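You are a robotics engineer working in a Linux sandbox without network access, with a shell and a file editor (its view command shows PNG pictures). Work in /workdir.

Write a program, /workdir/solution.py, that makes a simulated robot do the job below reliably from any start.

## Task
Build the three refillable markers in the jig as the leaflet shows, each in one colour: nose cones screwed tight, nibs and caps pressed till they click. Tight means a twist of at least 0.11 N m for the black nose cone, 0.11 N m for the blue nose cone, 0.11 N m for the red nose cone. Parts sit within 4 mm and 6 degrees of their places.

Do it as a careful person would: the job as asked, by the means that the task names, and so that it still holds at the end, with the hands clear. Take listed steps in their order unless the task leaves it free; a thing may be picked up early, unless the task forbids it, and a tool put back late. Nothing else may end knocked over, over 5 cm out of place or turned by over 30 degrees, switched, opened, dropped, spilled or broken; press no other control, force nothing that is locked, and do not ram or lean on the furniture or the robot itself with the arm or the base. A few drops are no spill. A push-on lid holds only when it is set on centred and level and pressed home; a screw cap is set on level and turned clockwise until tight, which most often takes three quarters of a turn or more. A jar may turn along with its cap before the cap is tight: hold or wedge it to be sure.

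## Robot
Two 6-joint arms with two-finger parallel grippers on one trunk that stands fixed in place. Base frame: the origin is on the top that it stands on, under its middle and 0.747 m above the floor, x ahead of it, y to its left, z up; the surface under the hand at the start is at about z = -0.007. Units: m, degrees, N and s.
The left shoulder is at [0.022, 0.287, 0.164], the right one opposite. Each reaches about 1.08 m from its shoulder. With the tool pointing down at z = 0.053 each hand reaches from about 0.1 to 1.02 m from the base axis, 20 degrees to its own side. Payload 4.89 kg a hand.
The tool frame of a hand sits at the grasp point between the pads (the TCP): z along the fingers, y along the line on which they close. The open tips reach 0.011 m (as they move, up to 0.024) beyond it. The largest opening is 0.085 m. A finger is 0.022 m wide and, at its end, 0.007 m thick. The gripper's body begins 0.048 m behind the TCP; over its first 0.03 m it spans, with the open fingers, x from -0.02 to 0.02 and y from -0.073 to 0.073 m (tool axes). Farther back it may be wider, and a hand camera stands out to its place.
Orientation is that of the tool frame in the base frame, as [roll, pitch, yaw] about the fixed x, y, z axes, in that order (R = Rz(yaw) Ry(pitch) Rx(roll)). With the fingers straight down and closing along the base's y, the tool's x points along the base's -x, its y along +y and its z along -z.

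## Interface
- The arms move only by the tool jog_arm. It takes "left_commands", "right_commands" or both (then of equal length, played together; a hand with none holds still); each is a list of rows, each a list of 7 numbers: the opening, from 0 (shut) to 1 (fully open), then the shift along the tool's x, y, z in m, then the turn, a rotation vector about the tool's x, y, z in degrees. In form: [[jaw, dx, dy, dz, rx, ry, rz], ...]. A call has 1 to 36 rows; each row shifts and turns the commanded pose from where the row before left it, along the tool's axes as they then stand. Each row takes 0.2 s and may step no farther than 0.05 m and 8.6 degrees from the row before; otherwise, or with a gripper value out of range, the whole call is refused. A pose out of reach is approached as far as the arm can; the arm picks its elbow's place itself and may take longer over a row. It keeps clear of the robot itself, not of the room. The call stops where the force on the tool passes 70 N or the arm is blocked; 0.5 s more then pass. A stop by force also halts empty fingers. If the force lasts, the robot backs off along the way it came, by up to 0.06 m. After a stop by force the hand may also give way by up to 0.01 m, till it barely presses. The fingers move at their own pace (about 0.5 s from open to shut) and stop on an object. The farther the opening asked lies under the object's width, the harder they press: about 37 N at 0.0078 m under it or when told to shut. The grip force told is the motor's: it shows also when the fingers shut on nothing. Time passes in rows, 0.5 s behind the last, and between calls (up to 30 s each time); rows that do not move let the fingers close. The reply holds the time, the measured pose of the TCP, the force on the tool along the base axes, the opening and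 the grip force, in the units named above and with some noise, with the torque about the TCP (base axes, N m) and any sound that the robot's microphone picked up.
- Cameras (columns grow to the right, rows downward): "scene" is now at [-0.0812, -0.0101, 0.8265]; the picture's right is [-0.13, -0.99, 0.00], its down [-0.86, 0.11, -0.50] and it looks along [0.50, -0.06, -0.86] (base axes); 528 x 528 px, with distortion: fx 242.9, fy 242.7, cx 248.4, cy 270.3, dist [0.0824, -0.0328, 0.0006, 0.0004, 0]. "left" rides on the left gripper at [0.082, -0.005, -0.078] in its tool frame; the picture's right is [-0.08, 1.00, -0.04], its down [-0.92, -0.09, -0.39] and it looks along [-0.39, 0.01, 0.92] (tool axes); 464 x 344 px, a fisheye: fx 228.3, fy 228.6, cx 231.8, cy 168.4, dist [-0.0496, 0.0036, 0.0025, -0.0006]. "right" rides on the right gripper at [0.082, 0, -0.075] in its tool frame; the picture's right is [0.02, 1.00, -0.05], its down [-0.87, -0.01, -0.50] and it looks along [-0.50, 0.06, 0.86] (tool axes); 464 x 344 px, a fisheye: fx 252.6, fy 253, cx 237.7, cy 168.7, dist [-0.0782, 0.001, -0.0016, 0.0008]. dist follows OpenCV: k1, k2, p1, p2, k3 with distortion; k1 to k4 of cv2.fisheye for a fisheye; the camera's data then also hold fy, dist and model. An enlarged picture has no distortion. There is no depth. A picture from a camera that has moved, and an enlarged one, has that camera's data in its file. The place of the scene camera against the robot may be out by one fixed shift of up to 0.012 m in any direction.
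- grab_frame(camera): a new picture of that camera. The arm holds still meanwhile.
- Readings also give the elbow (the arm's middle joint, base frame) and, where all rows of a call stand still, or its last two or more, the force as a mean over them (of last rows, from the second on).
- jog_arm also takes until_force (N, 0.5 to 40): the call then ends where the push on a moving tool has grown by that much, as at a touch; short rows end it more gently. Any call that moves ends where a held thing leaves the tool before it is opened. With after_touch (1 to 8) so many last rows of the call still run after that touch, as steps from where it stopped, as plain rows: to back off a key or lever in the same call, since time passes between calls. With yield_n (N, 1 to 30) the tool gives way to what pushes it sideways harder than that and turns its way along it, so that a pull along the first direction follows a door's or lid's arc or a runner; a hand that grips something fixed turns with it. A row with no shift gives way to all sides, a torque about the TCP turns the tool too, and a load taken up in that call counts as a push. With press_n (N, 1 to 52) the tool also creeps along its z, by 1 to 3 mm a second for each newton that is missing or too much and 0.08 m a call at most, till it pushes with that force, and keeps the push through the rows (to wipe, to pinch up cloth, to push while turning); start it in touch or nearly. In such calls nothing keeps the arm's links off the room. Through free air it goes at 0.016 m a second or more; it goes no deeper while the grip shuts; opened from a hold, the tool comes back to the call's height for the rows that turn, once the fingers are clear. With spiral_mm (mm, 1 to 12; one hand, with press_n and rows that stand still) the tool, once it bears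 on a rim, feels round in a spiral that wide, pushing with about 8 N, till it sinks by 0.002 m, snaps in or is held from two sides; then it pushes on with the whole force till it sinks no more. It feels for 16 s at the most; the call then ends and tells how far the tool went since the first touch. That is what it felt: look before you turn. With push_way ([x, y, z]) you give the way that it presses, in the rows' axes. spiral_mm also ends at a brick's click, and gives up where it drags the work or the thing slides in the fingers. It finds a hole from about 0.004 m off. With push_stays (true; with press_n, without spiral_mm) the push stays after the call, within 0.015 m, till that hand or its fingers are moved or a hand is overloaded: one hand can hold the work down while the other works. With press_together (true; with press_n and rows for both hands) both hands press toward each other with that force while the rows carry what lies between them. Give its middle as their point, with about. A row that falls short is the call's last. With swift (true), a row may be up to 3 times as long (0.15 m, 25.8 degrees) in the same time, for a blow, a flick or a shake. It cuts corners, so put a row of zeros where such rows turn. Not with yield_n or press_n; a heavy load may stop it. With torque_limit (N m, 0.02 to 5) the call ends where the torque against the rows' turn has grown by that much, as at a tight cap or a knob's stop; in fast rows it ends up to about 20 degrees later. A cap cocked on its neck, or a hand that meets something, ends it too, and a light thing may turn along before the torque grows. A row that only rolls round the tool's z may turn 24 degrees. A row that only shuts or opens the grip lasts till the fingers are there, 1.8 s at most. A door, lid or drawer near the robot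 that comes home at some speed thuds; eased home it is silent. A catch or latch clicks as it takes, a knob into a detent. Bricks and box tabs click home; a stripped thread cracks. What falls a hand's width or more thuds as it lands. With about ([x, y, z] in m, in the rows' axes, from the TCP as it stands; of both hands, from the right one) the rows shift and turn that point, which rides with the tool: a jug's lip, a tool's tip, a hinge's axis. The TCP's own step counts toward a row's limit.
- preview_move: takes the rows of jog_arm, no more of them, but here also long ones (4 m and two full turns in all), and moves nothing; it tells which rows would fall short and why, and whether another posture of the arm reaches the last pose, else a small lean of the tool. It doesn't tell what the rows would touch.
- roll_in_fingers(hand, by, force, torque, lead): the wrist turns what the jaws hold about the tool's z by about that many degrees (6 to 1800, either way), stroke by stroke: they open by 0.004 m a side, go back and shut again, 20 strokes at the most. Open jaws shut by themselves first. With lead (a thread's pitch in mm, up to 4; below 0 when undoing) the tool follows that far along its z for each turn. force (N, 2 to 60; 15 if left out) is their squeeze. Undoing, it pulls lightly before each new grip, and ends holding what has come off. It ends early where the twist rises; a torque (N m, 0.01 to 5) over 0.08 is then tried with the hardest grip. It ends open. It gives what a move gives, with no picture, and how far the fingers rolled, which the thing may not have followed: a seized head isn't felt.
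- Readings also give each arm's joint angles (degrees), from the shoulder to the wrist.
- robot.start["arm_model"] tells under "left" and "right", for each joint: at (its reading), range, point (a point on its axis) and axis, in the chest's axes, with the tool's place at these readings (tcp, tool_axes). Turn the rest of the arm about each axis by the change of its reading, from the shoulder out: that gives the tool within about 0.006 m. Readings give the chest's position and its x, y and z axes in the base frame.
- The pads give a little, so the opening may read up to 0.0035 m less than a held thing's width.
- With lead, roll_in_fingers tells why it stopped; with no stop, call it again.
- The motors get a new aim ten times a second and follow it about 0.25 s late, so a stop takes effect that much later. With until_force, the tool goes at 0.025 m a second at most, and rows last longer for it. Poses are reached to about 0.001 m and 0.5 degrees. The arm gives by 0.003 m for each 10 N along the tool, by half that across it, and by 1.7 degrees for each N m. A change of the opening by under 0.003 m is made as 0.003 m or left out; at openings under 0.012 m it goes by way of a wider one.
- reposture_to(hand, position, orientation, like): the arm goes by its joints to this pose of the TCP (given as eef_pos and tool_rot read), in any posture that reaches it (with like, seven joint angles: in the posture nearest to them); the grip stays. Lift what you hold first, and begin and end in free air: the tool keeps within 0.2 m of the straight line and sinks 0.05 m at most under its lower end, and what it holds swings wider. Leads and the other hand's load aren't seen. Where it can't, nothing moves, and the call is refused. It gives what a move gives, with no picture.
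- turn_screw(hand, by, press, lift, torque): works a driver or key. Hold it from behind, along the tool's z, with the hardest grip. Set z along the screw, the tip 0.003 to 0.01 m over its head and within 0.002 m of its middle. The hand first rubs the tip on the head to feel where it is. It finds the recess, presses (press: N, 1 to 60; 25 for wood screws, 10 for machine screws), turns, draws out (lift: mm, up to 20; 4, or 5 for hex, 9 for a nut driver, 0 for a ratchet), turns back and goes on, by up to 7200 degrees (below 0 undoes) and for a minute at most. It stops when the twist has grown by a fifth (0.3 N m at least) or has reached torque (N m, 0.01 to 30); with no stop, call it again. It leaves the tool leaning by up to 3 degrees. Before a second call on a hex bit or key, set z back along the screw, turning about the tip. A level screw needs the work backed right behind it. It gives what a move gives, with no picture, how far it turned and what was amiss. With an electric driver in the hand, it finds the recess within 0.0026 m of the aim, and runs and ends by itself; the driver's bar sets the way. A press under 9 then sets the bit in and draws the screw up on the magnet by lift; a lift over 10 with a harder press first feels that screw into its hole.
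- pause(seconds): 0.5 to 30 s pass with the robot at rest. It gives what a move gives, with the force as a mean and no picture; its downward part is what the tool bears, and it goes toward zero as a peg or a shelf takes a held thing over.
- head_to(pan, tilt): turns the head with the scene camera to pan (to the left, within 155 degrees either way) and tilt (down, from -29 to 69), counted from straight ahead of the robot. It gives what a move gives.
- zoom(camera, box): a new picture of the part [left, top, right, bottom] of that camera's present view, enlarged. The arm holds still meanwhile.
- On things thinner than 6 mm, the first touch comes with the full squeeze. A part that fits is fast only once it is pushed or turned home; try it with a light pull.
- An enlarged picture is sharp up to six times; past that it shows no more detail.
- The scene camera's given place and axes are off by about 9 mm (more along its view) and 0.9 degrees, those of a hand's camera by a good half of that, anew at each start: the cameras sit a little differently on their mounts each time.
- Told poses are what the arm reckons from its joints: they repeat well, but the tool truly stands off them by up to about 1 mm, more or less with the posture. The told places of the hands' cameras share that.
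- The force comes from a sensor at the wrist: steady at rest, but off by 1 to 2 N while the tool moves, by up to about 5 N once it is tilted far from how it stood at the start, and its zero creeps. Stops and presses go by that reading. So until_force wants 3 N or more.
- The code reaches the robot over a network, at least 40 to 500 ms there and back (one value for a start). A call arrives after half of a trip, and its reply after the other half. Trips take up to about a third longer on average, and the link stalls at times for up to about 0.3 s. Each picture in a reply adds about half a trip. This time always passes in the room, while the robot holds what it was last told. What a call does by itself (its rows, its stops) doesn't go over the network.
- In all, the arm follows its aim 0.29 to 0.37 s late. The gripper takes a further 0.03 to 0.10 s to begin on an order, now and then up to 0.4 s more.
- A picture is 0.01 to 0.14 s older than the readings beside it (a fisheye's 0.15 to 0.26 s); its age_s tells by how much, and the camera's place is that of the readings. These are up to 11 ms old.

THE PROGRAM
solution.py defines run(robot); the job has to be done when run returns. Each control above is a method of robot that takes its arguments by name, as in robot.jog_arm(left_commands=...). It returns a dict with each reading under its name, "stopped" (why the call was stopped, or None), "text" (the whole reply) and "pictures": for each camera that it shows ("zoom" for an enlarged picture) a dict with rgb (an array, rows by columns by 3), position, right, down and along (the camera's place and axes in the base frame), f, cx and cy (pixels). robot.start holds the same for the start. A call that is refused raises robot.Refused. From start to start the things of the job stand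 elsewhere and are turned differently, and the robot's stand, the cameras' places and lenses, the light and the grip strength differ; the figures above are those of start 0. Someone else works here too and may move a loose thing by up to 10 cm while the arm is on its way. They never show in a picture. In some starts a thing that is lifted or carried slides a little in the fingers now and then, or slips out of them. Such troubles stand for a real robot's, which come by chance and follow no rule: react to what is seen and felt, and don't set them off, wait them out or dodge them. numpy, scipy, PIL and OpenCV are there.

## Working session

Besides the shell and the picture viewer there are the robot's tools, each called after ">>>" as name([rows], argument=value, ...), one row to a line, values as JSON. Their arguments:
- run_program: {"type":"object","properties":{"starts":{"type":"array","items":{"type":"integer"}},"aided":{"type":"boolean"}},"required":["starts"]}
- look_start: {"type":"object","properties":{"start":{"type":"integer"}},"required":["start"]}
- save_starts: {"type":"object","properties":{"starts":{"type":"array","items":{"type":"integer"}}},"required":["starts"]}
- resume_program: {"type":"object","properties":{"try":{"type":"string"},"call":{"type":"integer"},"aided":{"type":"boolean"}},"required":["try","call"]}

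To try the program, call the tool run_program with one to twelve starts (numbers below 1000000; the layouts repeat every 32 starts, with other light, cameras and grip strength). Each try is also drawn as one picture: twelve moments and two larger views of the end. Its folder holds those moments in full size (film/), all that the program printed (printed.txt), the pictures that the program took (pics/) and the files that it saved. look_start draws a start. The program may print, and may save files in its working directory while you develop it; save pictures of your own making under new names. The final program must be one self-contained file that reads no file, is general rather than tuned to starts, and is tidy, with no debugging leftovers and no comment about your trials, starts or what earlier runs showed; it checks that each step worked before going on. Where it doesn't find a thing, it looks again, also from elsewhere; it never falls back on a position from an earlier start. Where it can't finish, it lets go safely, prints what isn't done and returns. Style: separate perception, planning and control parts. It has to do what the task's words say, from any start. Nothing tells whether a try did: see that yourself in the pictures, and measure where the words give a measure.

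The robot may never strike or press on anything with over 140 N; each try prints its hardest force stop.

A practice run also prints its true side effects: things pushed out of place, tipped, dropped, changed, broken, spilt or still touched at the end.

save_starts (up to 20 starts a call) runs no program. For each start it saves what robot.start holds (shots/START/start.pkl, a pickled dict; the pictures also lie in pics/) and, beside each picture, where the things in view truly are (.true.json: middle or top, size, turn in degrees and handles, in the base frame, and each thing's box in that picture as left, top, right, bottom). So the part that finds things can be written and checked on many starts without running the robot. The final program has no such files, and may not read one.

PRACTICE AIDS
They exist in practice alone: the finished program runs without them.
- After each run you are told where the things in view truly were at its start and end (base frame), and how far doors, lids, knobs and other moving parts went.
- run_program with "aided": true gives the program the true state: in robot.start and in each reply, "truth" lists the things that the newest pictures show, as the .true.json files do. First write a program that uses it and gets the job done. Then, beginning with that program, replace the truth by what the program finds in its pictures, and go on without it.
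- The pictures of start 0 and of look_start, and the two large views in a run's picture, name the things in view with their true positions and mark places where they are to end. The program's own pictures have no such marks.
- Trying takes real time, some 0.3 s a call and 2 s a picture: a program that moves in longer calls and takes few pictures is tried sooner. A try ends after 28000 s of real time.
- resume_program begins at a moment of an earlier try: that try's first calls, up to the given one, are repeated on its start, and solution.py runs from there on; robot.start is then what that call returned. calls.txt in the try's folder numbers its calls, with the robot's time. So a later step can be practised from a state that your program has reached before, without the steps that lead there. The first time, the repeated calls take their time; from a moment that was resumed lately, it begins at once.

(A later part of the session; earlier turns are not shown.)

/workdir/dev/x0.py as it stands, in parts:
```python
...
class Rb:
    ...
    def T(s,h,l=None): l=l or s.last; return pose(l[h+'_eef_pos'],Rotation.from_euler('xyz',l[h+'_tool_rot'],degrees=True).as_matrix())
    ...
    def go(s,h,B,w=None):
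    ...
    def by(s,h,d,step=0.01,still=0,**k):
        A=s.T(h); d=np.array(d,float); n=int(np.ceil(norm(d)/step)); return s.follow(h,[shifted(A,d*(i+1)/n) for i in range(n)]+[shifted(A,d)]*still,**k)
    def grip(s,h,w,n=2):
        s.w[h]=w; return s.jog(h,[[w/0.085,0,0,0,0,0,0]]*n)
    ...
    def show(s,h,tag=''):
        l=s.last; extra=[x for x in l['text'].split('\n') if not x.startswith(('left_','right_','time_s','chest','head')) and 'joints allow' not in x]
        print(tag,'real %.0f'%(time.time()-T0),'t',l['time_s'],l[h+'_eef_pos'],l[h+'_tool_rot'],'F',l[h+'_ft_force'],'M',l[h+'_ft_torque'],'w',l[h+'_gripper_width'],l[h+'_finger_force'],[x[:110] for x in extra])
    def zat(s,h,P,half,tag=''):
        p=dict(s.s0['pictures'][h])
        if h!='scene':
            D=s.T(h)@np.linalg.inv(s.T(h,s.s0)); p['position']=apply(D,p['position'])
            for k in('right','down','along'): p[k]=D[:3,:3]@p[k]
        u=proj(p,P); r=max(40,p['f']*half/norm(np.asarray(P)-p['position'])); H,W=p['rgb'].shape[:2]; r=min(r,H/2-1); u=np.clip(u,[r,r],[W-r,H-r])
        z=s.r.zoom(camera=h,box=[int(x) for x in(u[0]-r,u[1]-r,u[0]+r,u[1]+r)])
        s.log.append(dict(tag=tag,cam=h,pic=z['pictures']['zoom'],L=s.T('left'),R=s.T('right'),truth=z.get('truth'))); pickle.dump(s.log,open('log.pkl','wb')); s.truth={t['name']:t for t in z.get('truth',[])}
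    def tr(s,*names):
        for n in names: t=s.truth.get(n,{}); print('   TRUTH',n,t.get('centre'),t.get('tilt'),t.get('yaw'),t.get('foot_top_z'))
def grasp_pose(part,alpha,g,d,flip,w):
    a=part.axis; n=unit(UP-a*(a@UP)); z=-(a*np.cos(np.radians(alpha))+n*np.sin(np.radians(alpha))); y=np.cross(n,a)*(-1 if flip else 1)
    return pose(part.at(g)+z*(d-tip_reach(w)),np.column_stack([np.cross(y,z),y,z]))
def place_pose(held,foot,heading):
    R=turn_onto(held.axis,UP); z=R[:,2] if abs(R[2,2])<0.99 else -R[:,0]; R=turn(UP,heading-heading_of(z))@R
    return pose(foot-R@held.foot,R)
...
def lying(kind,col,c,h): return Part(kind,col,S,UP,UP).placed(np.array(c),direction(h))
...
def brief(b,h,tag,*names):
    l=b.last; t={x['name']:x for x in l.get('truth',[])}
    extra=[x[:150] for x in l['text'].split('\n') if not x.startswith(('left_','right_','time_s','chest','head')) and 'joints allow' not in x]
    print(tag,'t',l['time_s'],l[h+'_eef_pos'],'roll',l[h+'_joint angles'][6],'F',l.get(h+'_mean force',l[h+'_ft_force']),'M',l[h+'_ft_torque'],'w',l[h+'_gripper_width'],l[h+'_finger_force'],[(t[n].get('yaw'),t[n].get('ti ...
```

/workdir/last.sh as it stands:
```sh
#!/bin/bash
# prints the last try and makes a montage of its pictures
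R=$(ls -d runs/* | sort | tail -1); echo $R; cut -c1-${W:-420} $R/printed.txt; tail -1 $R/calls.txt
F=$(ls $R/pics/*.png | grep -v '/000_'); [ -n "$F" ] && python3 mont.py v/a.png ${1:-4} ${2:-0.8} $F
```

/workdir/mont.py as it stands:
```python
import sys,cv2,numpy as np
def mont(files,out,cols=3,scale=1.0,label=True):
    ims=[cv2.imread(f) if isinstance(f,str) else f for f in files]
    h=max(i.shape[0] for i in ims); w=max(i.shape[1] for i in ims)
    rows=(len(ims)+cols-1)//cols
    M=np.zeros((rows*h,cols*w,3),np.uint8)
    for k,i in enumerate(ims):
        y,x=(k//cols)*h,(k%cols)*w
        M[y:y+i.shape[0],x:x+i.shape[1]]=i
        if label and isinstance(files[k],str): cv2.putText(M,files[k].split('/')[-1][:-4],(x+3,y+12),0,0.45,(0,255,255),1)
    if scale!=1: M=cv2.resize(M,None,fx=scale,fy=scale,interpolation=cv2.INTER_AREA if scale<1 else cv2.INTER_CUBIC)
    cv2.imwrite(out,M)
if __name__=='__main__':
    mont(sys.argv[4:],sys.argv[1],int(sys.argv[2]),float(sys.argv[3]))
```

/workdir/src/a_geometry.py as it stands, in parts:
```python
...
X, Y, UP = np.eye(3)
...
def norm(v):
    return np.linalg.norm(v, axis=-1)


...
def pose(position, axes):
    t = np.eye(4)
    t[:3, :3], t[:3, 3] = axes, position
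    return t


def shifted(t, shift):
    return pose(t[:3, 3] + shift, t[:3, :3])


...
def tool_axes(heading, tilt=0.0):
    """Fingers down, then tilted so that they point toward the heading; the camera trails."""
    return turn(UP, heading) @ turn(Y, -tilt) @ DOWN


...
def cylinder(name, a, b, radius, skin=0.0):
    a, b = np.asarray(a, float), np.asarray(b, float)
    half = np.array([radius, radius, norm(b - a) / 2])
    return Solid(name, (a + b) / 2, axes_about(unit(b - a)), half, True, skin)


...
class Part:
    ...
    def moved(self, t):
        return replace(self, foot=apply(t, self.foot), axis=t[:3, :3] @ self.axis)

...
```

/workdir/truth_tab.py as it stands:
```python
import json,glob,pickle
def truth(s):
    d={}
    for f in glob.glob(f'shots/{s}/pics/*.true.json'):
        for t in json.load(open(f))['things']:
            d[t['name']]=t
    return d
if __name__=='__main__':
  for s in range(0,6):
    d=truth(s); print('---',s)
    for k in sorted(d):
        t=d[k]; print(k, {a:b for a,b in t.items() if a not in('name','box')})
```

>>> resume_program(try="runs/021_start0", call=103, aided=true)

```text
start 0: the program ran to its end; ended at 321 s after 25 calls; force stops 0; side effects: none; picture: runs/023_start0/film.png
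truly, at the start (base frame, m): black barrel middle [0.204, 0.18, 0.021], turned 101.0 degrees; black ink cartridge middle [0.361, 0.148, 0.057], turned -127.0 degrees; blue barrel middle [0.192, 0.24, 0.021], turned 101.0 degrees; blue ink cartridge middle [0.349, 0.209, 0.057], turned 94.0 degrees; red barrel middle [0.216, 0.119, 0.021], turned 101.0 degrees; red ink cartridge middle [0.337, 0.269, 0.057], turned -143.0 degrees; black nose cone middle [0.238, -0.262, 0.016], turned -108.0 degrees; black felt nib middle [0.431, 0.001, 0.006], turned 74.0 degrees; black broad cap middle [0.467, -0.322, 0.015], turned 8.0 degrees; blue nose cone middle [0.317, -0.244, 0.016], turned 50.0 degrees; blue felt nib middle [0.368, -0.418, -0.002], turned 21.0 degrees; blue broad cap middle [0.33, -0.308, 0.015], turned -4.0 degrees; red nose cone middle [0.414, -0.236, 0.016], turned -148.0 degrees; red felt nib middle [0.568, -0.339, -0.002], turned -17.0 degrees; red broad cap middle [0.508, -0.166, 0.015], turned 46.0 degrees; refillable marker leaflet middle [0.552, 0.256, 0.126], turned -80.0 degrees
truly, at the end (base frame, m): black barrel middle [0.204, 0.18, 0.021], turned 101.0 degrees; black ink cartridge middle [0.361, 0.148, 0.057], turned -127.0 degrees; blue barrel middle [0.192, 0.241, 0.021], turned 101.0 degrees; blue ink cartridge middle [0.349, 0.209, 0.057], turned 94.0 degrees; red barrel middle [0.37, -0.113, 0.057], turned -18.0 degrees; black nose cone middle [0.242, -0.263, 0.015], turned -18.0 degrees; black felt nib middle [0.432, 0.001, 0.006], turned -13.0 degrees; black broad cap middle [0.467, -0.32, 0.015], turned 82.0 degrees; blue nose cone middle [0.315, -0.243, 0.016], turned 139.0 degrees; blue broad cap middle [0.331, -0.306, 0.015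], turned 70.0 degrees; red nose cone middle [0.37, -0.113, 0.114], turned 144.0 degrees; red felt nib middle [0.37, -0.113, 0.136], turned 125.0 degrees; red broad cap middle [0.506, -0.163, 0.015], turned 128.0 degrees; marker jig middle [0.35, -0.039, 0.022], turned -79.0 degrees; marker parts board middle [0.331, -0.043, 0.014], turned -79.0 degrees; refillable marker leaflet middle [0.552, 0.256, 0.126], turned -80.0 degrees
down real 7 t 282.5 [0.5711, -0.3255, 0.0199] [-179.8, 9.8, 75.0] F [0.2, 0.0, 0.0] M [-0.02, 0.02, 0.01] w 0.0221 0.0 []
[ 0.5707 -0.3261  0.0202]
grip real 8 t 284.5 [0.571, -0.3254, 0.0198] [-179.8, 9.8, 75.0] F [0.1, -0.2, 0.0] M [0.02, 0.0, 0.01] w 0.0085 36.7 []
up real 10 t 286.6 [0.5707, -0.3255, 0.0704] [-179.8, 9.8, 75.0] F [0.2, -0.3, -0.6] M [0.01, 0.03, -0.02] w 0.0085 36.2 []
hover real 21 t 299.8 [0.3869, -0.128, 0.1673] [178.7, -79.8, 141.4] F [-1.6, 0.2, -1.6] M [0.22, 0.07, -0.08] w 0.0085 37.5 []
[ 0.37   -0.1138  0.1535]
   TRUTH red felt nib [0.37, -0.114, 0.153] 1 125.0 [0.136, 0.169]
   TRUTH red nose cone [0.37, -0.113, 0.114] 0 144.0 [0.095, 0.133]
touch t 305.2 [0.3868, -0.1277, 0.1525] roll 8.3 F [-1.6, -0.1, 0.6] M [0.2, 0.05, -0.13] w 0.0085 36.7 [(125.0, 1, [0.121, 0.154]), (145.0, 0, [0.095, 0.133])] ["stopped in row 17 (right hand): the force on the tool changed by as much as was asked; the commanded pose now lies on the row's line, as far along as "]
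[ 0.3699 -0.1135  0.1226]
   TRUTH red felt nib [0.37, -0.114, 0.137] 1 125.0 [0.121, 0.154]
   TRUTH red nose cone [0.37, -0.113, 0.114] 0 145.0 [0.095, 0.133]
push t 308.0 [0.3869, -0.1277, 0.1522] roll 8.0 F [-1.63, -0.06, 3.3] M [0.26, 0.11, -0.12] w 0.0085 36.4 [(125.0, 1, [0.121, 0.154]), (145.0, 0, [0.095, 0.133])] []
push t 309.8 [0.387, -0.1278, 0.152] roll 7.9 F [-1.61, -0.14, 7.55] M [0.29, 0.16, -0.11] w 0.0085 37.2 [(125.0, 1, [0.121, 0.153]), (145.0, 0, [0.095, 0.133])] []
push t 311.6 [0.3871, -0.1278, 0.1515] roll 7.8 F [-1.54, -0.13, 11.16] M [0.36, 0.25, -0.08] w 0.0085 36.8 [(125.0, 1, [0.121, 0.153]), (145.0, 0, [0.095, 0.133])] []
push t 313.4 [0.3871, -0.1278, 0.1515] roll 7.8 F [-1.56, -0.12, 11.48] M [0.37, 0.26, -0.1] w 0.0085 37.1 [(125.0, 1, [0.121, 0.153]), (145.0, 0, [0.095, 0.133])] []
push t 315.3 [0.3868, -0.1277, 0.1507] roll 7.7 F [-0.39, -0.19, 15.1] M [0.48, 0.32, -0.11] w 0.0085 36.9 [(125.0, 1, [0.12, 0.152]), (144.0, 0, [0.095, 0.133])] ['heard: snap']
   TRUTH red felt nib [0.37, -0.113, 0.136] 0 125.0 [0.12, 0.153]
   TRUTH red nose cone [0.37, -0.113, 0.114] 0 144.0 [0.095, 0.133]
```

```bash
cd /workdir && W=400 ./last.sh 3 1 | head -12; tail -4 runs/023*/calls.txt
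```

```text
runs/023_start0
down real 7 t 282.5 [0.5711, -0.3255, 0.0199] [-179.8, 9.8, 75.0] F [0.2, 0.0, 0.0] M [-0.02, 0.02, 0.01] w 0.0221 0.0 []
[ 0.5707 -0.3261  0.0202]
grip real 8 t 284.5 [0.571, -0.3254, 0.0198] [-179.8, 9.8, 75.0] F [0.1, -0.2, 0.0] M [0.02, 0.0, 0.01] w 0.0085 36.7 []
up real 10 t 286.6 [0.5707, -0.3255, 0.0704] [-179.8, 9.8, 75.0] F [0.2, -0.3, -0.6] M [0.01, 0.03, -0.02] w 0.0085 36.2 []
hover real 21 t 299.8 [0.3869, -0.128, 0.1673] [178.7, -79.8, 141.4] F [-1.6, 0.2, -1.6] M [0.22, 0.07, -0.08] w 0.0085 37.5 []
[ 0.37   -0.1138  0.1535]
   TRUTH red felt nib [0.37, -0.114, 0.153] 1 125.0 [0.136, 0.169]
   TRUTH red nose cone [0.37, -0.113, 0.114] 0 144.0 [0.095, 0.133]
touch t 305.2 [0.3868, -0.1277, 0.1525] roll 8.3 F [-1.6, -0.1, 0.6] M [0.2, 0.05, -0.13] w 0.0085 36.7 [(125.0, 1, [0.121, 0.154]), (145.0, 0, [0.095, 0.133])] ["stopped in row 17 (right hand): the force on the tool changed by as much as was asked; the commanded pose now lies on the row's line, as far along as "]
[ 0.3699 -0.1135  0.1226]
   TRUTH red felt nib [0.37, -0.114, 0.137] 1 125.0 [0.121, 0.154]
125 316.7 s jog_arm
126 318.7 s jog_arm
127 320.6 s jog_arm
128 320.9 s zoom
```

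View /workdir/v/a.png

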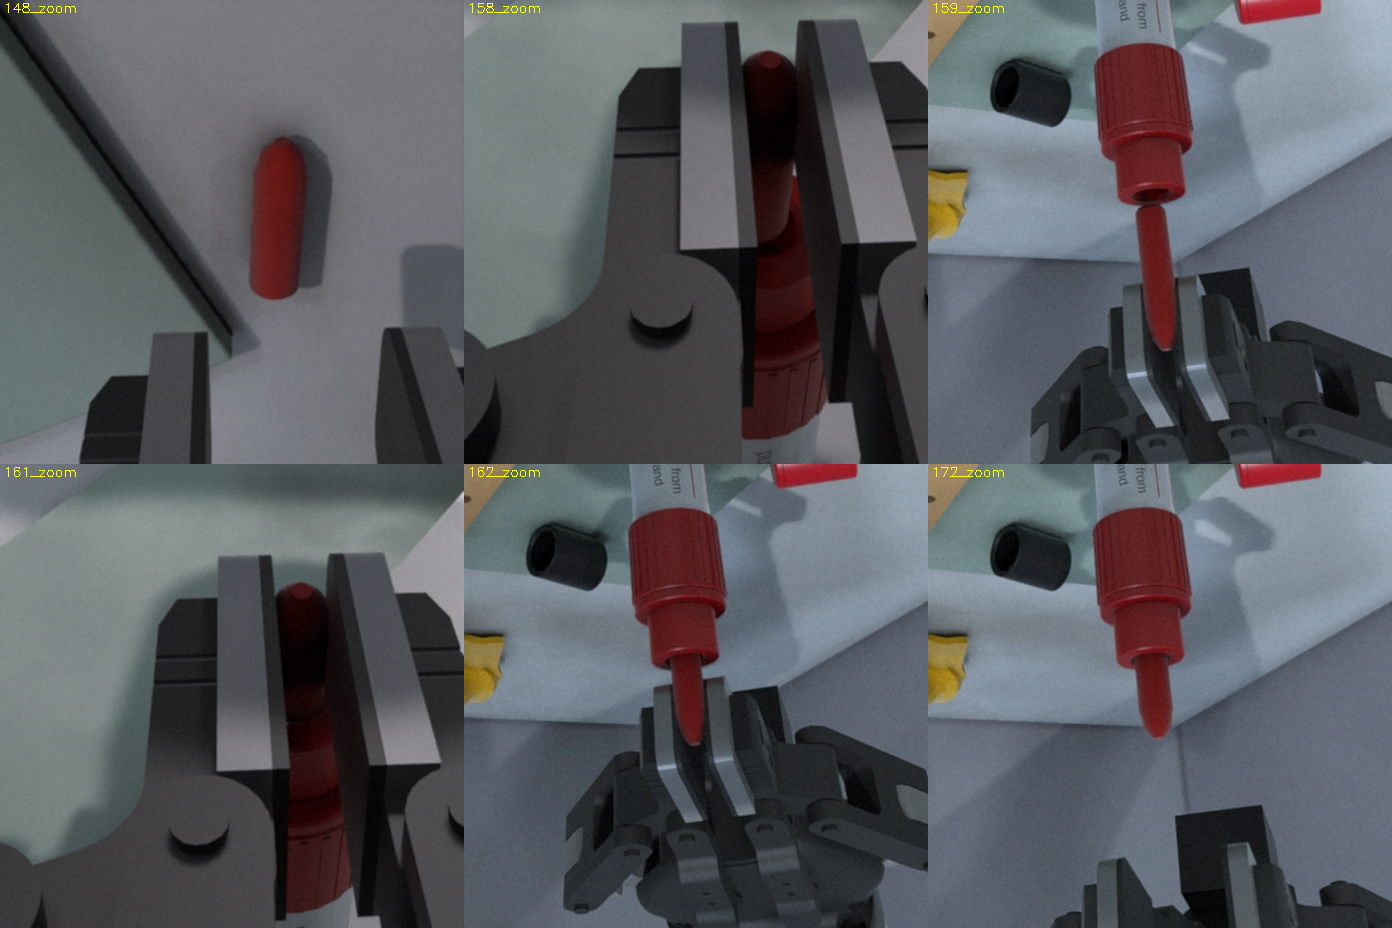

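```bash
cd /workdir && cat > dev/e15.py <<'EOF'
def run(robot):
    b=Rb(robot); H=np.array([0.3698,-0.1135,0]); h='right'
    b.extra=[cylinder('m',H,H+UP*0.133,0.015),cylinder('m',H,H+UP*0.153,0.005)]; N=('red broad cap','red felt nib','red nose cone')
    p=lying('cap','red',[0.5055,-0.163,0.015],222)
    G=grasp_pose(p,60,0.022,0.006,False,0.027)
    b.go(h,shifted(G,UP*0.05),0.042); b.zat(h,p.centre,0.04); b.by(h,-UP*0.05,step=0.005,until_force=4); b.show(h,'down'); print(G[:3,3])
    assert norm(b.T(h)[:3,3]-G[:3,3])<0.002
    b.grip(h,0); b.show(h,'grip'); b.by(h,UP*0.05); b.show(h,'up')
    held=p.moved(np.linalg.inv(G)); P=place_pose(held,H+UP*0.157,140)
    b.go(h,shifted(P,UP*0.03)); b.by(h,-UP*0.03,still=2); b.show(h,'hover'); print(held.moved(b.T(h)).centre)
    b.zat(h,H+UP*0.155,0.045); b.zat('left',H+UP*0.15,0.04); b.tr(*N)
    b.by(h,-UP*0.04,step=0.002,until_force=4); brief(b,h,'touch',*N);  print(held.moved(b.T(h)).foot)
    b.zat(h,H+UP*0.14,0.04); b.zat('left',H+UP*0.14,0.04); b.tr(*N)
    b.grip(h,0.042); b.by(h,UP*0.06)
    b.go(h,pose(H+UP*0.2,tool_axes(30)),0.012);  b.by(h,-UP*0.03,step=0.002,until_force=4); brief(b,h,'touch',*N)
    for i in range(12):
        b.by(h,-UP*0.001,step=0.0005,still=2); brief(b,h,'push',*N)
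        if 'snap' in b.last['text'] or 'click' in b.last['text']: print({k:v for k,v in b.last.items() if k not in ('text','truth')}); break
    b.by(h,UP*0.04); b.zat('left',H+UP*0.14,0.03); b.tr(*N)
EOF
cat src/a_geometry.py src/c_planning.py dev/x0.py dev/e15.py > solution.py
```

```text
(no output)
```

>>> resume_program(try="runs/023_start0", call=127, aided=true)

```text
start 0: the program ran to its end; ended at 406 s after 35 calls; force stops 0; side effects: none; picture: runs/024_start0/film.png
truly, at the start (base frame, m): black barrel middle [0.204, 0.18, 0.021], turned 101.0 degrees; black ink cartridge middle [0.361, 0.148, 0.057], turned -127.0 degrees; blue barrel middle [0.192, 0.24, 0.021], turned 101.0 degrees; blue ink cartridge middle [0.349, 0.209, 0.057], turned 94.0 degrees; red barrel middle [0.216, 0.119, 0.021], turned 101.0 degrees; red ink cartridge middle [0.337, 0.269, 0.057], turned -143.0 degrees; black nose cone middle [0.238, -0.262, 0.016], turned -108.0 degrees; black felt nib middle [0.431, 0.001, 0.006], turned 74.0 degrees; black broad cap middle [0.467, -0.322, 0.015], turned 8.0 degrees; blue nose cone middle [0.317, -0.244, 0.016], turned 50.0 degrees; blue felt nib middle [0.368, -0.418, -0.002], turned 21.0 degrees; blue broad cap middle [0.33, -0.308, 0.015], turned -4.0 degrees; red nose cone middle [0.414, -0.236, 0.016], turned -148.0 degrees; red felt nib middle [0.568, -0.339, -0.002], turned -17.0 degrees; red broad cap middle [0.508, -0.166, 0.015], turned 46.0 degrees; refillable marker leaflet middle [0.552, 0.256, 0.126], turned -80.0 degrees
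truly, at the end (base frame, m): black barrel middle [0.204, 0.18, 0.021], turned 101.0 degrees; black ink cartridge middle [0.361, 0.148, 0.057], turned -127.0 degrees; blue barrel middle [0.192, 0.241, 0.021], turned 101.0 degrees; blue ink cartridge middle [0.349, 0.209, 0.057], turned 94.0 degrees; red barrel middle [0.37, -0.112, 0.057], turned -17.0 degrees; black nose cone middle [0.242, -0.263, 0.015], turned -18.0 degrees; black felt nib middle [0.432, 0.001, 0.006], turned -13.0 degrees; black broad cap middle [0.467, -0.32, 0.015], turned 82.0 degrees; blue nose cone middle [0.315, -0.243, 0.016], turned 139.0 degrees; blue felt nib middle [0.368, -0.418, -0.002], turned 21.0 degrees; blue broad cap middle [0.331, -0.306, 0.015], turned 70.0 degrees; red nose cone middle [0.37, -0.112, 0.114], turned 145.0 degrees; red broad cap middle [0.37, -0.112, 0.141], turned -26.0 degrees; marker jig middle [0.35, -0.039, 0.022], turned -79.0 degrees; marker parts board middle [0.331, -0.043, 0.014], turned -79.0 degrees; refillable marker leaflet middle [0.552, 0.256, 0.126], turned -80.0 degrees
, 0.03, 0.01] w 0.0122 0.0 [(-26.0, 0, [0.122, 0.161]), (126.0, 0, [0.12, 0.152]), (145.0, 0, [0.095, 0.133])] []
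push t 394.3 [0.3707, -0.1126, 0.1847] roll -3.1 F [-0.23, -0.41, 14.67] M [0.02, 0.03, 0.0] w 0.0122 0.0 [(-26.0, 0, [0.122, 0.161]), (126.0, 0, [0.12, 0.152]), (145.0, 0, [0.095, 0.133])] []
push t 396.1 [0.3707, -0.1129, 0.1846] roll -3.2 F [-0.16, -0.34, 17.1] M [0.04, 0.0, 0.0] w 0.0122 0.1 [(-26.0, 0, [0.122, 0.161]), (126.0, 0, [0.12, 0.152]), (145.0, 0, [0.095, 0.133])] []
push t 397.9 [0.3711, -0.1124, 0.1844] roll -3.1 F [-0.36, -0.77, 19.54] M [0.07, 0.0, 0.01] w 0.0122 0.1 [(-26.0, 0, [0.122, 0.161]), (126.0, 0, [0.12, 0.152]), (145.0, 0, [0.095, 0.133])] []
push t 399.7 [0.3713, -0.1127, 0.1843] roll -3.1 F [-0.42, -0.76, 21.98] M [0.04, 0.01, 0.01] w 0.0122 0.2 [(-26.0, 0, [0.122, 0.161]), (126.0, 0, [0.12, 0.152]), (145.0, 0, [0.095, 0.133])] []
push t 401.5 [0.3708, -0.1127, 0.1841] roll -3.1 F [-0.25, -0.75, 24.17] M [0.02, -0.01, 0.01] w 0.0122 0.6 [(-26.0, 0, [0.121, 0.161]), (126.0, 0, [0.12, 0.152]), (145.0, 0, [0.095, 0.133])] []
push t 403.3 [0.371, -0.1128, 0.1832] roll -3.1 F [-0.52, -0.63, 24.54] M [0.0, 0.05, 0.01] w 0.0122 0.8 [(-26.0, 0, [0.121, 0.16]), (126.0, 0, [0.12, 0.152]), (145.0, 0, [0.095, 0.133])] ['heard: snap']
{'stopped': None, 'time_s': 403.3, 'left_eef_pos': [0.254, 0.0245, 0.1732], 'left_tool_rot': [-179.9, 19.9, 129.9], 'left_ft_force': [0.1, -0.3, 0.8], 'left_mean force': [0.08, -0.38, 0.62], 'left_ft_torque': [0.08, 0.04, 0.0], 'left_gripper_width': 0.0853, 'left_finger_force': 0.2, 'left_joint angles': [45.1, -11.9, 0.0, 134.8, 142.7, 88.2, -4.7], 'left_elbow': [-0.007, 0.477, 0.5801], 'right_eef_pos': [0.371, -0.1128, 0.1832], 'right_tool_rot': [179.9, 0.4, -150.1], 'right_ft_force': [-0.3, -0.6, 24.7], 'right_mean force': [-0.52, -0.63, 24.54], 'right_ft_torque': [0.0, 0.05, 0.01], 'right_gripper_width': 0.0122, 'right_finger_force':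 0.8, 'right_joint angles': [26.7, -5.7, 0.0, 120.2, 114.9, 89.9, -3.1], 'right_elbow': [0.0189, -0.4327, 0.587], "right joints allow a turn about the tool's z of": [170.0, -170.0], 'chest position': [-0.0001, -0.0, 0.1638], 'chest axes': [[1.0, 0.0, 0.0003], [0.0, 1.0, -0.0001], [-0.0003, 0.0001, 1.0]], 'head pan, tilt': [-7.3, 59.7], 'heard': 'snap', 'pictures': {}}
   TRUTH red broad cap [0.37, -0.112, 0.141] 0 -26.0 [0.121, 0.16]
   TRUTH red felt nib [0.37, -0.112, 0.136] 0 126.0 [0.12, 0.153]
   TRUTH red nose cone [0.37, -0.112, 0.114] 0 145.0 [0.095, 0.133]
```

```bash
cd /workdir && W=400 ./last.sh 3 1 | head -24; tail -4 runs/024*/calls.txt
```

```text
runs/024_start0
down real 58 t 336.2 [0.4972, -0.1704, 0.031] [180.0, -30.3, 42.1] F [0.5, 0.8, -0.6] M [-0.04, 0.03, -0.01] w 0.0425 0.1 []
[ 0.4971 -0.1706  0.0304]
grip real 60 t 337.8 [0.4972, -0.1704, 0.0311] [180.0, -30.3, 42.1] F [0.5, 0.4, -0.1] M [0.0, 0.01, 0.02] w 0.0265 37.1 []
up real 63 t 339.8 [0.4974, -0.1704, 0.0801] [180.0, -30.3, 42.1] F [0.8, 0.1, -1.0] M [0.06, 0.04, 0.03] w 0.0265 36.8 []
hover real 81 t 357.8 [0.3811, -0.1234, 0.1888] [179.9, 59.7, -40.3] F [-2.1, -0.1, -1.3] M [0.16, -0.08, -0.14] w 0.0258 36.7 []
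[ 0.3694 -0.1135  0.1774]
   TRUTH red broad cap [0.369, -0.113, 0.178] 1 -26.0 [0.158, 0.198]
   TRUTH red felt nib [0.37, -0.113, 0.136] 0 125.0 [0.12, 0.153]
   TRUTH red nose cone [0.37, -0.113, 0.114] 0 144.0 [0.095, 0.133]
touch t 363.9 [0.3816, -0.1232, 0.153] roll -154.4 F [-0.9, -0.1, 0.1] M [0.16, 0.02, -0.07] w 0.0258 36.5 [(-26.0, 1, [0.122, 0.162]), (126.0, 0, [0.12, 0.153]), (145.0, 0, [0.095, 0.133])] ["stopped in row 20 (right hand): the force on the tool changed by as much as was asked; the commanded pose now lies on the row's line, as far along as "]
[ 0.37   -0.1134  0.122 ]
   TRUTH red broad cap [0.369, -0.113, 0.142] 1 -26.0 [0.122, 0.162]
   TRUTH red felt nib [0.369, -0.113, 0.136] 0 126.0 [0.12, 0.153]
   TRUTH red nose cone [0.369, -0.113, 0.114] 0 145.0 [0.095, 0.133]
touch t 381.6 [0.3699, -0.1128, 0.1853] roll -3.1 F [0.4, 0.0, 1.4] M [-0.01, 0.05, 0.0] w 0.0122 0.0 [(-26.0, 0, [0.122, 0.161]), (126.0, 0, [0.12, 0.152]), (145.0, 0, [0.095, 0.133])] ["stopped in row 10 (right hand): the force on the tool changed by as much as was asked; the commanded pose now lies on the row's line, as far along as "]
push t 383.4 [0.3701, -0.1134, 0.1852] roll -3.2 F [0.2, 0.0, 2.88] M [0.04, 0.05, 0.01] w 0.0122 0.1 [(-26.0, 0, [0.122, 0.161]), (126.0, 0, [0.12, 0.152]), (145.0, 0, [0.095, 0.133])] []
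push t 385.2 [0.3703, -0.1133, 0.1851] roll -3.2 F [0.13, -0.09, 5.14] M [0.0, 0.04, 0.0] w 0.0122 0.0 [(-26.0, 0, [0.122, 0.161]), (126.0, 0, [0.12, 0.152]), (145.0, 0, [0.095, 0.133])] []
push t 387.0 [0.3698, -0.113, 0.1849] roll -3.1 F [0.31, -0.13, 7.38] M [0.02, 0.06, 0.01] w 0.0122 0.0 [(-26.0, 0, [0.122, 0.161]), (126.0, 0, [0.12, 0.152]), (145.0, 0, [0.095, 0.133])] []
push t 388.8 [0.3702, -0.1125, 0.1849] roll -3.1 F [0.05, -0.08, 9.91] M [-0.01, 0.03, 0.0] w 0.0122 0.0 [(-26.0, 0, [0.122, 0.161]), (126.0, 0, [0.12, 0.152]), (145.0, 0, [0.095, 0.133])] []
push t 390.6 [0.3698, -0.113, 0.1848] roll -3.1 F [0.22, -0.07, 11.83] M [-0.01, 0.08, 0.0] w 0.0122 0.1 [(-26.0, 0, [0.122, 0.161]), (126.0, 0, [0.12, 0.152]), (145.0, 0, [0.095, 0.133])] []
push t 392.4 [0.3698, -0.113, 0.1848] roll -3.1 F [0.26, -0.06, 12.2] M [-0.02, 0.03, 0.01] w 0.0122 0.0 [(-26.0, 0, [0.122, 0.161]), (126.0, 0, [0.12, 0.152]), (145.0, 0, [0.095, 0.133])] []
push t 394.3 [0.3707, -0.1126, 0.1847] roll -3.1 F [-0.23, -0.41, 14.67] M [0.02, 0.03, 0.0] w 0.0122 0.0 [(-26.0, 0, [0.122, 0.161]), (126.0, 0, [0.12, 0.152]), (145.0, 0, [0.095, 0.133])] []
push t 396.1 [0.3707, -0.1129, 0.1846] roll -3.2 F [-0.16, -0.34, 17.1] M [0.04, 0.0, 0.0] w 0.0122 0.1 [(-26.0, 0, [0.122, 0.161]), (126.0, 0, [0.12, 0.152]), (145.0, 0, [0.095, 0.133])] []
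159 401.5 s jog_arm
160 403.3 s jog_arm
161 405.1 s jog_arm
162 405.5 s zoom
```

View /workdir/v/a.png

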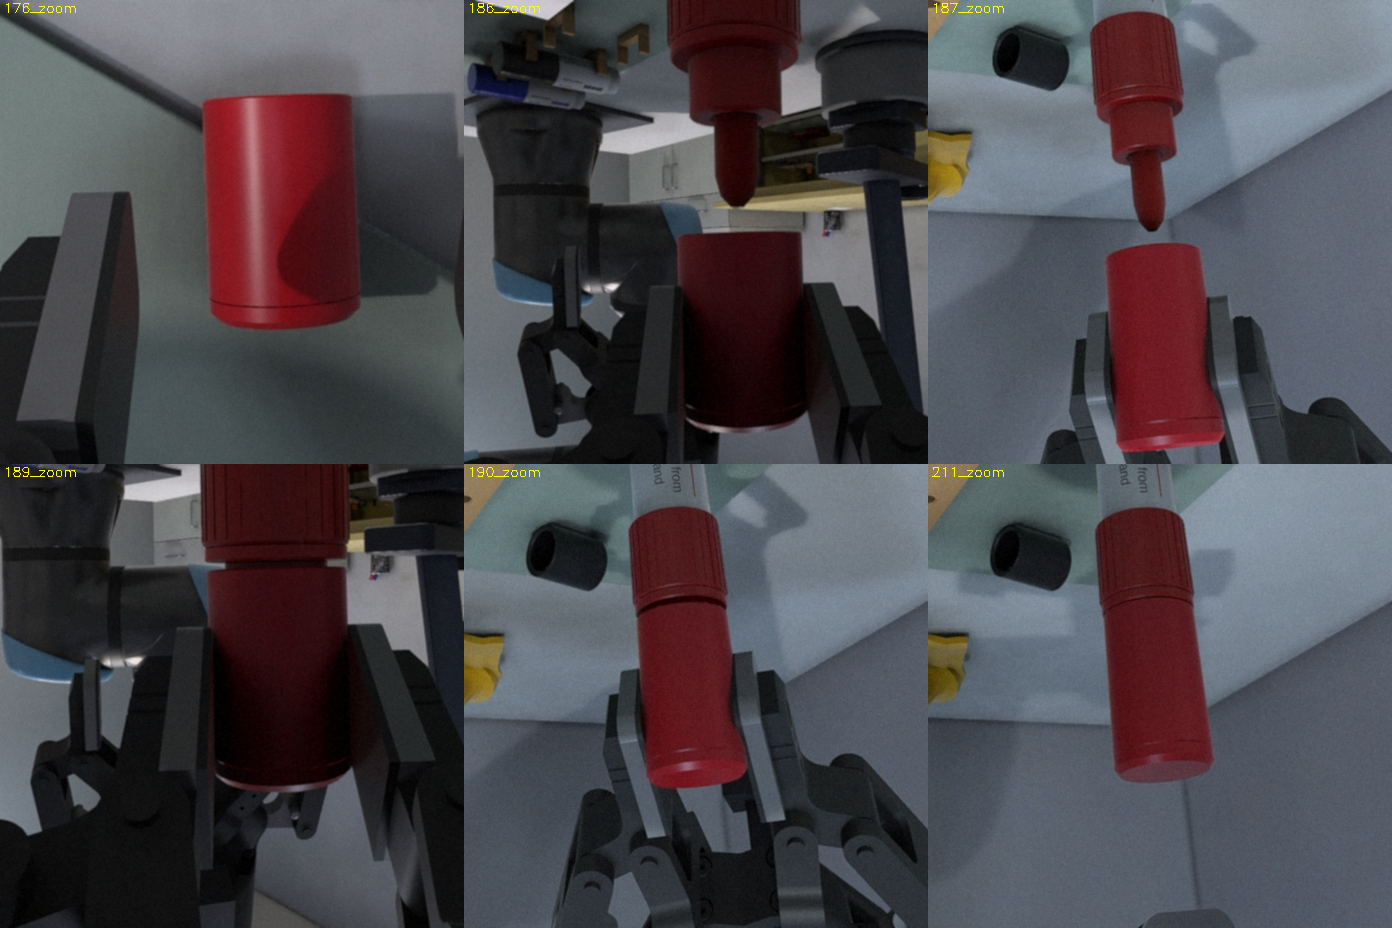

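```bash
cd /workdir && python3 - <<'EOF'
from truth_tab import truth
import numpy as np
for s in range(0,32):
    d=truth(s); j=d.get('marker jig'); l=d.get('refillable marker leaflet'); b=d.get('marker parts board'); u=d.get('duster')
    if s==0: print(sorted(d)); print(l); print(j); print(b); print(u)
    if not j: print(s,'nojig'); continue
    a=np.radians(j['yaw']+90); R=np.array([[np.cos(a),np.sin(a)],[-np.sin(a),np.cos(a)]]); f=lambda t:np.round(R@(np.array(t['centre'][:2])-j['centre'][:2]),3) if t else None
    print(s,j['centre'],j['yaw']+90,'leaf',f(l),l and (l['size'],l['yaw']-j['yaw'],l['foot_top_z']),'board',f(b),b and b['yaw']-j['yaw'],'dust',f(u),u and (u['size'],u['yaw']-j['yaw']))
EOF
```

```text
['black barrel', 'black broad cap', 'black felt nib', 'black ink cartridge', 'black nose cone', 'blue barrel', 'blue broad cap', 'blue felt nib', 'blue ink cartridge', 'blue nose cone', 'red barrel', 'red broad cap', 'red felt nib', 'red ink cartridge', 'red nose cone', 'refillable marker leaflet']
{'name': 'refillable marker leaflet', 'centre': [0.552, 0.256, 0.126], 'size': [0.42, 0.193, 0.265], 'yaw': -80.0, 'tilt': 0, 'foot_top_z': [-0.007, 0.258], 'box': [161, 48, 462, 288]}
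None
None
None
0 nojig
1 nojig
2 nojig
3 nojig
4 nojig
5 nojig
6 nojig
7 nojig
8 nojig
9 nojig
10 nojig
11 nojig
12 nojig
13 nojig
14 nojig
15 nojig
16 nojig
17 nojig
18 nojig
19 nojig
20 nojig
21 nojig
22 nojig
23 nojig
24 nojig
25 nojig
26 nojig
27 nojig
28 nojig
29 nojig
30 nojig
31 nojig
```

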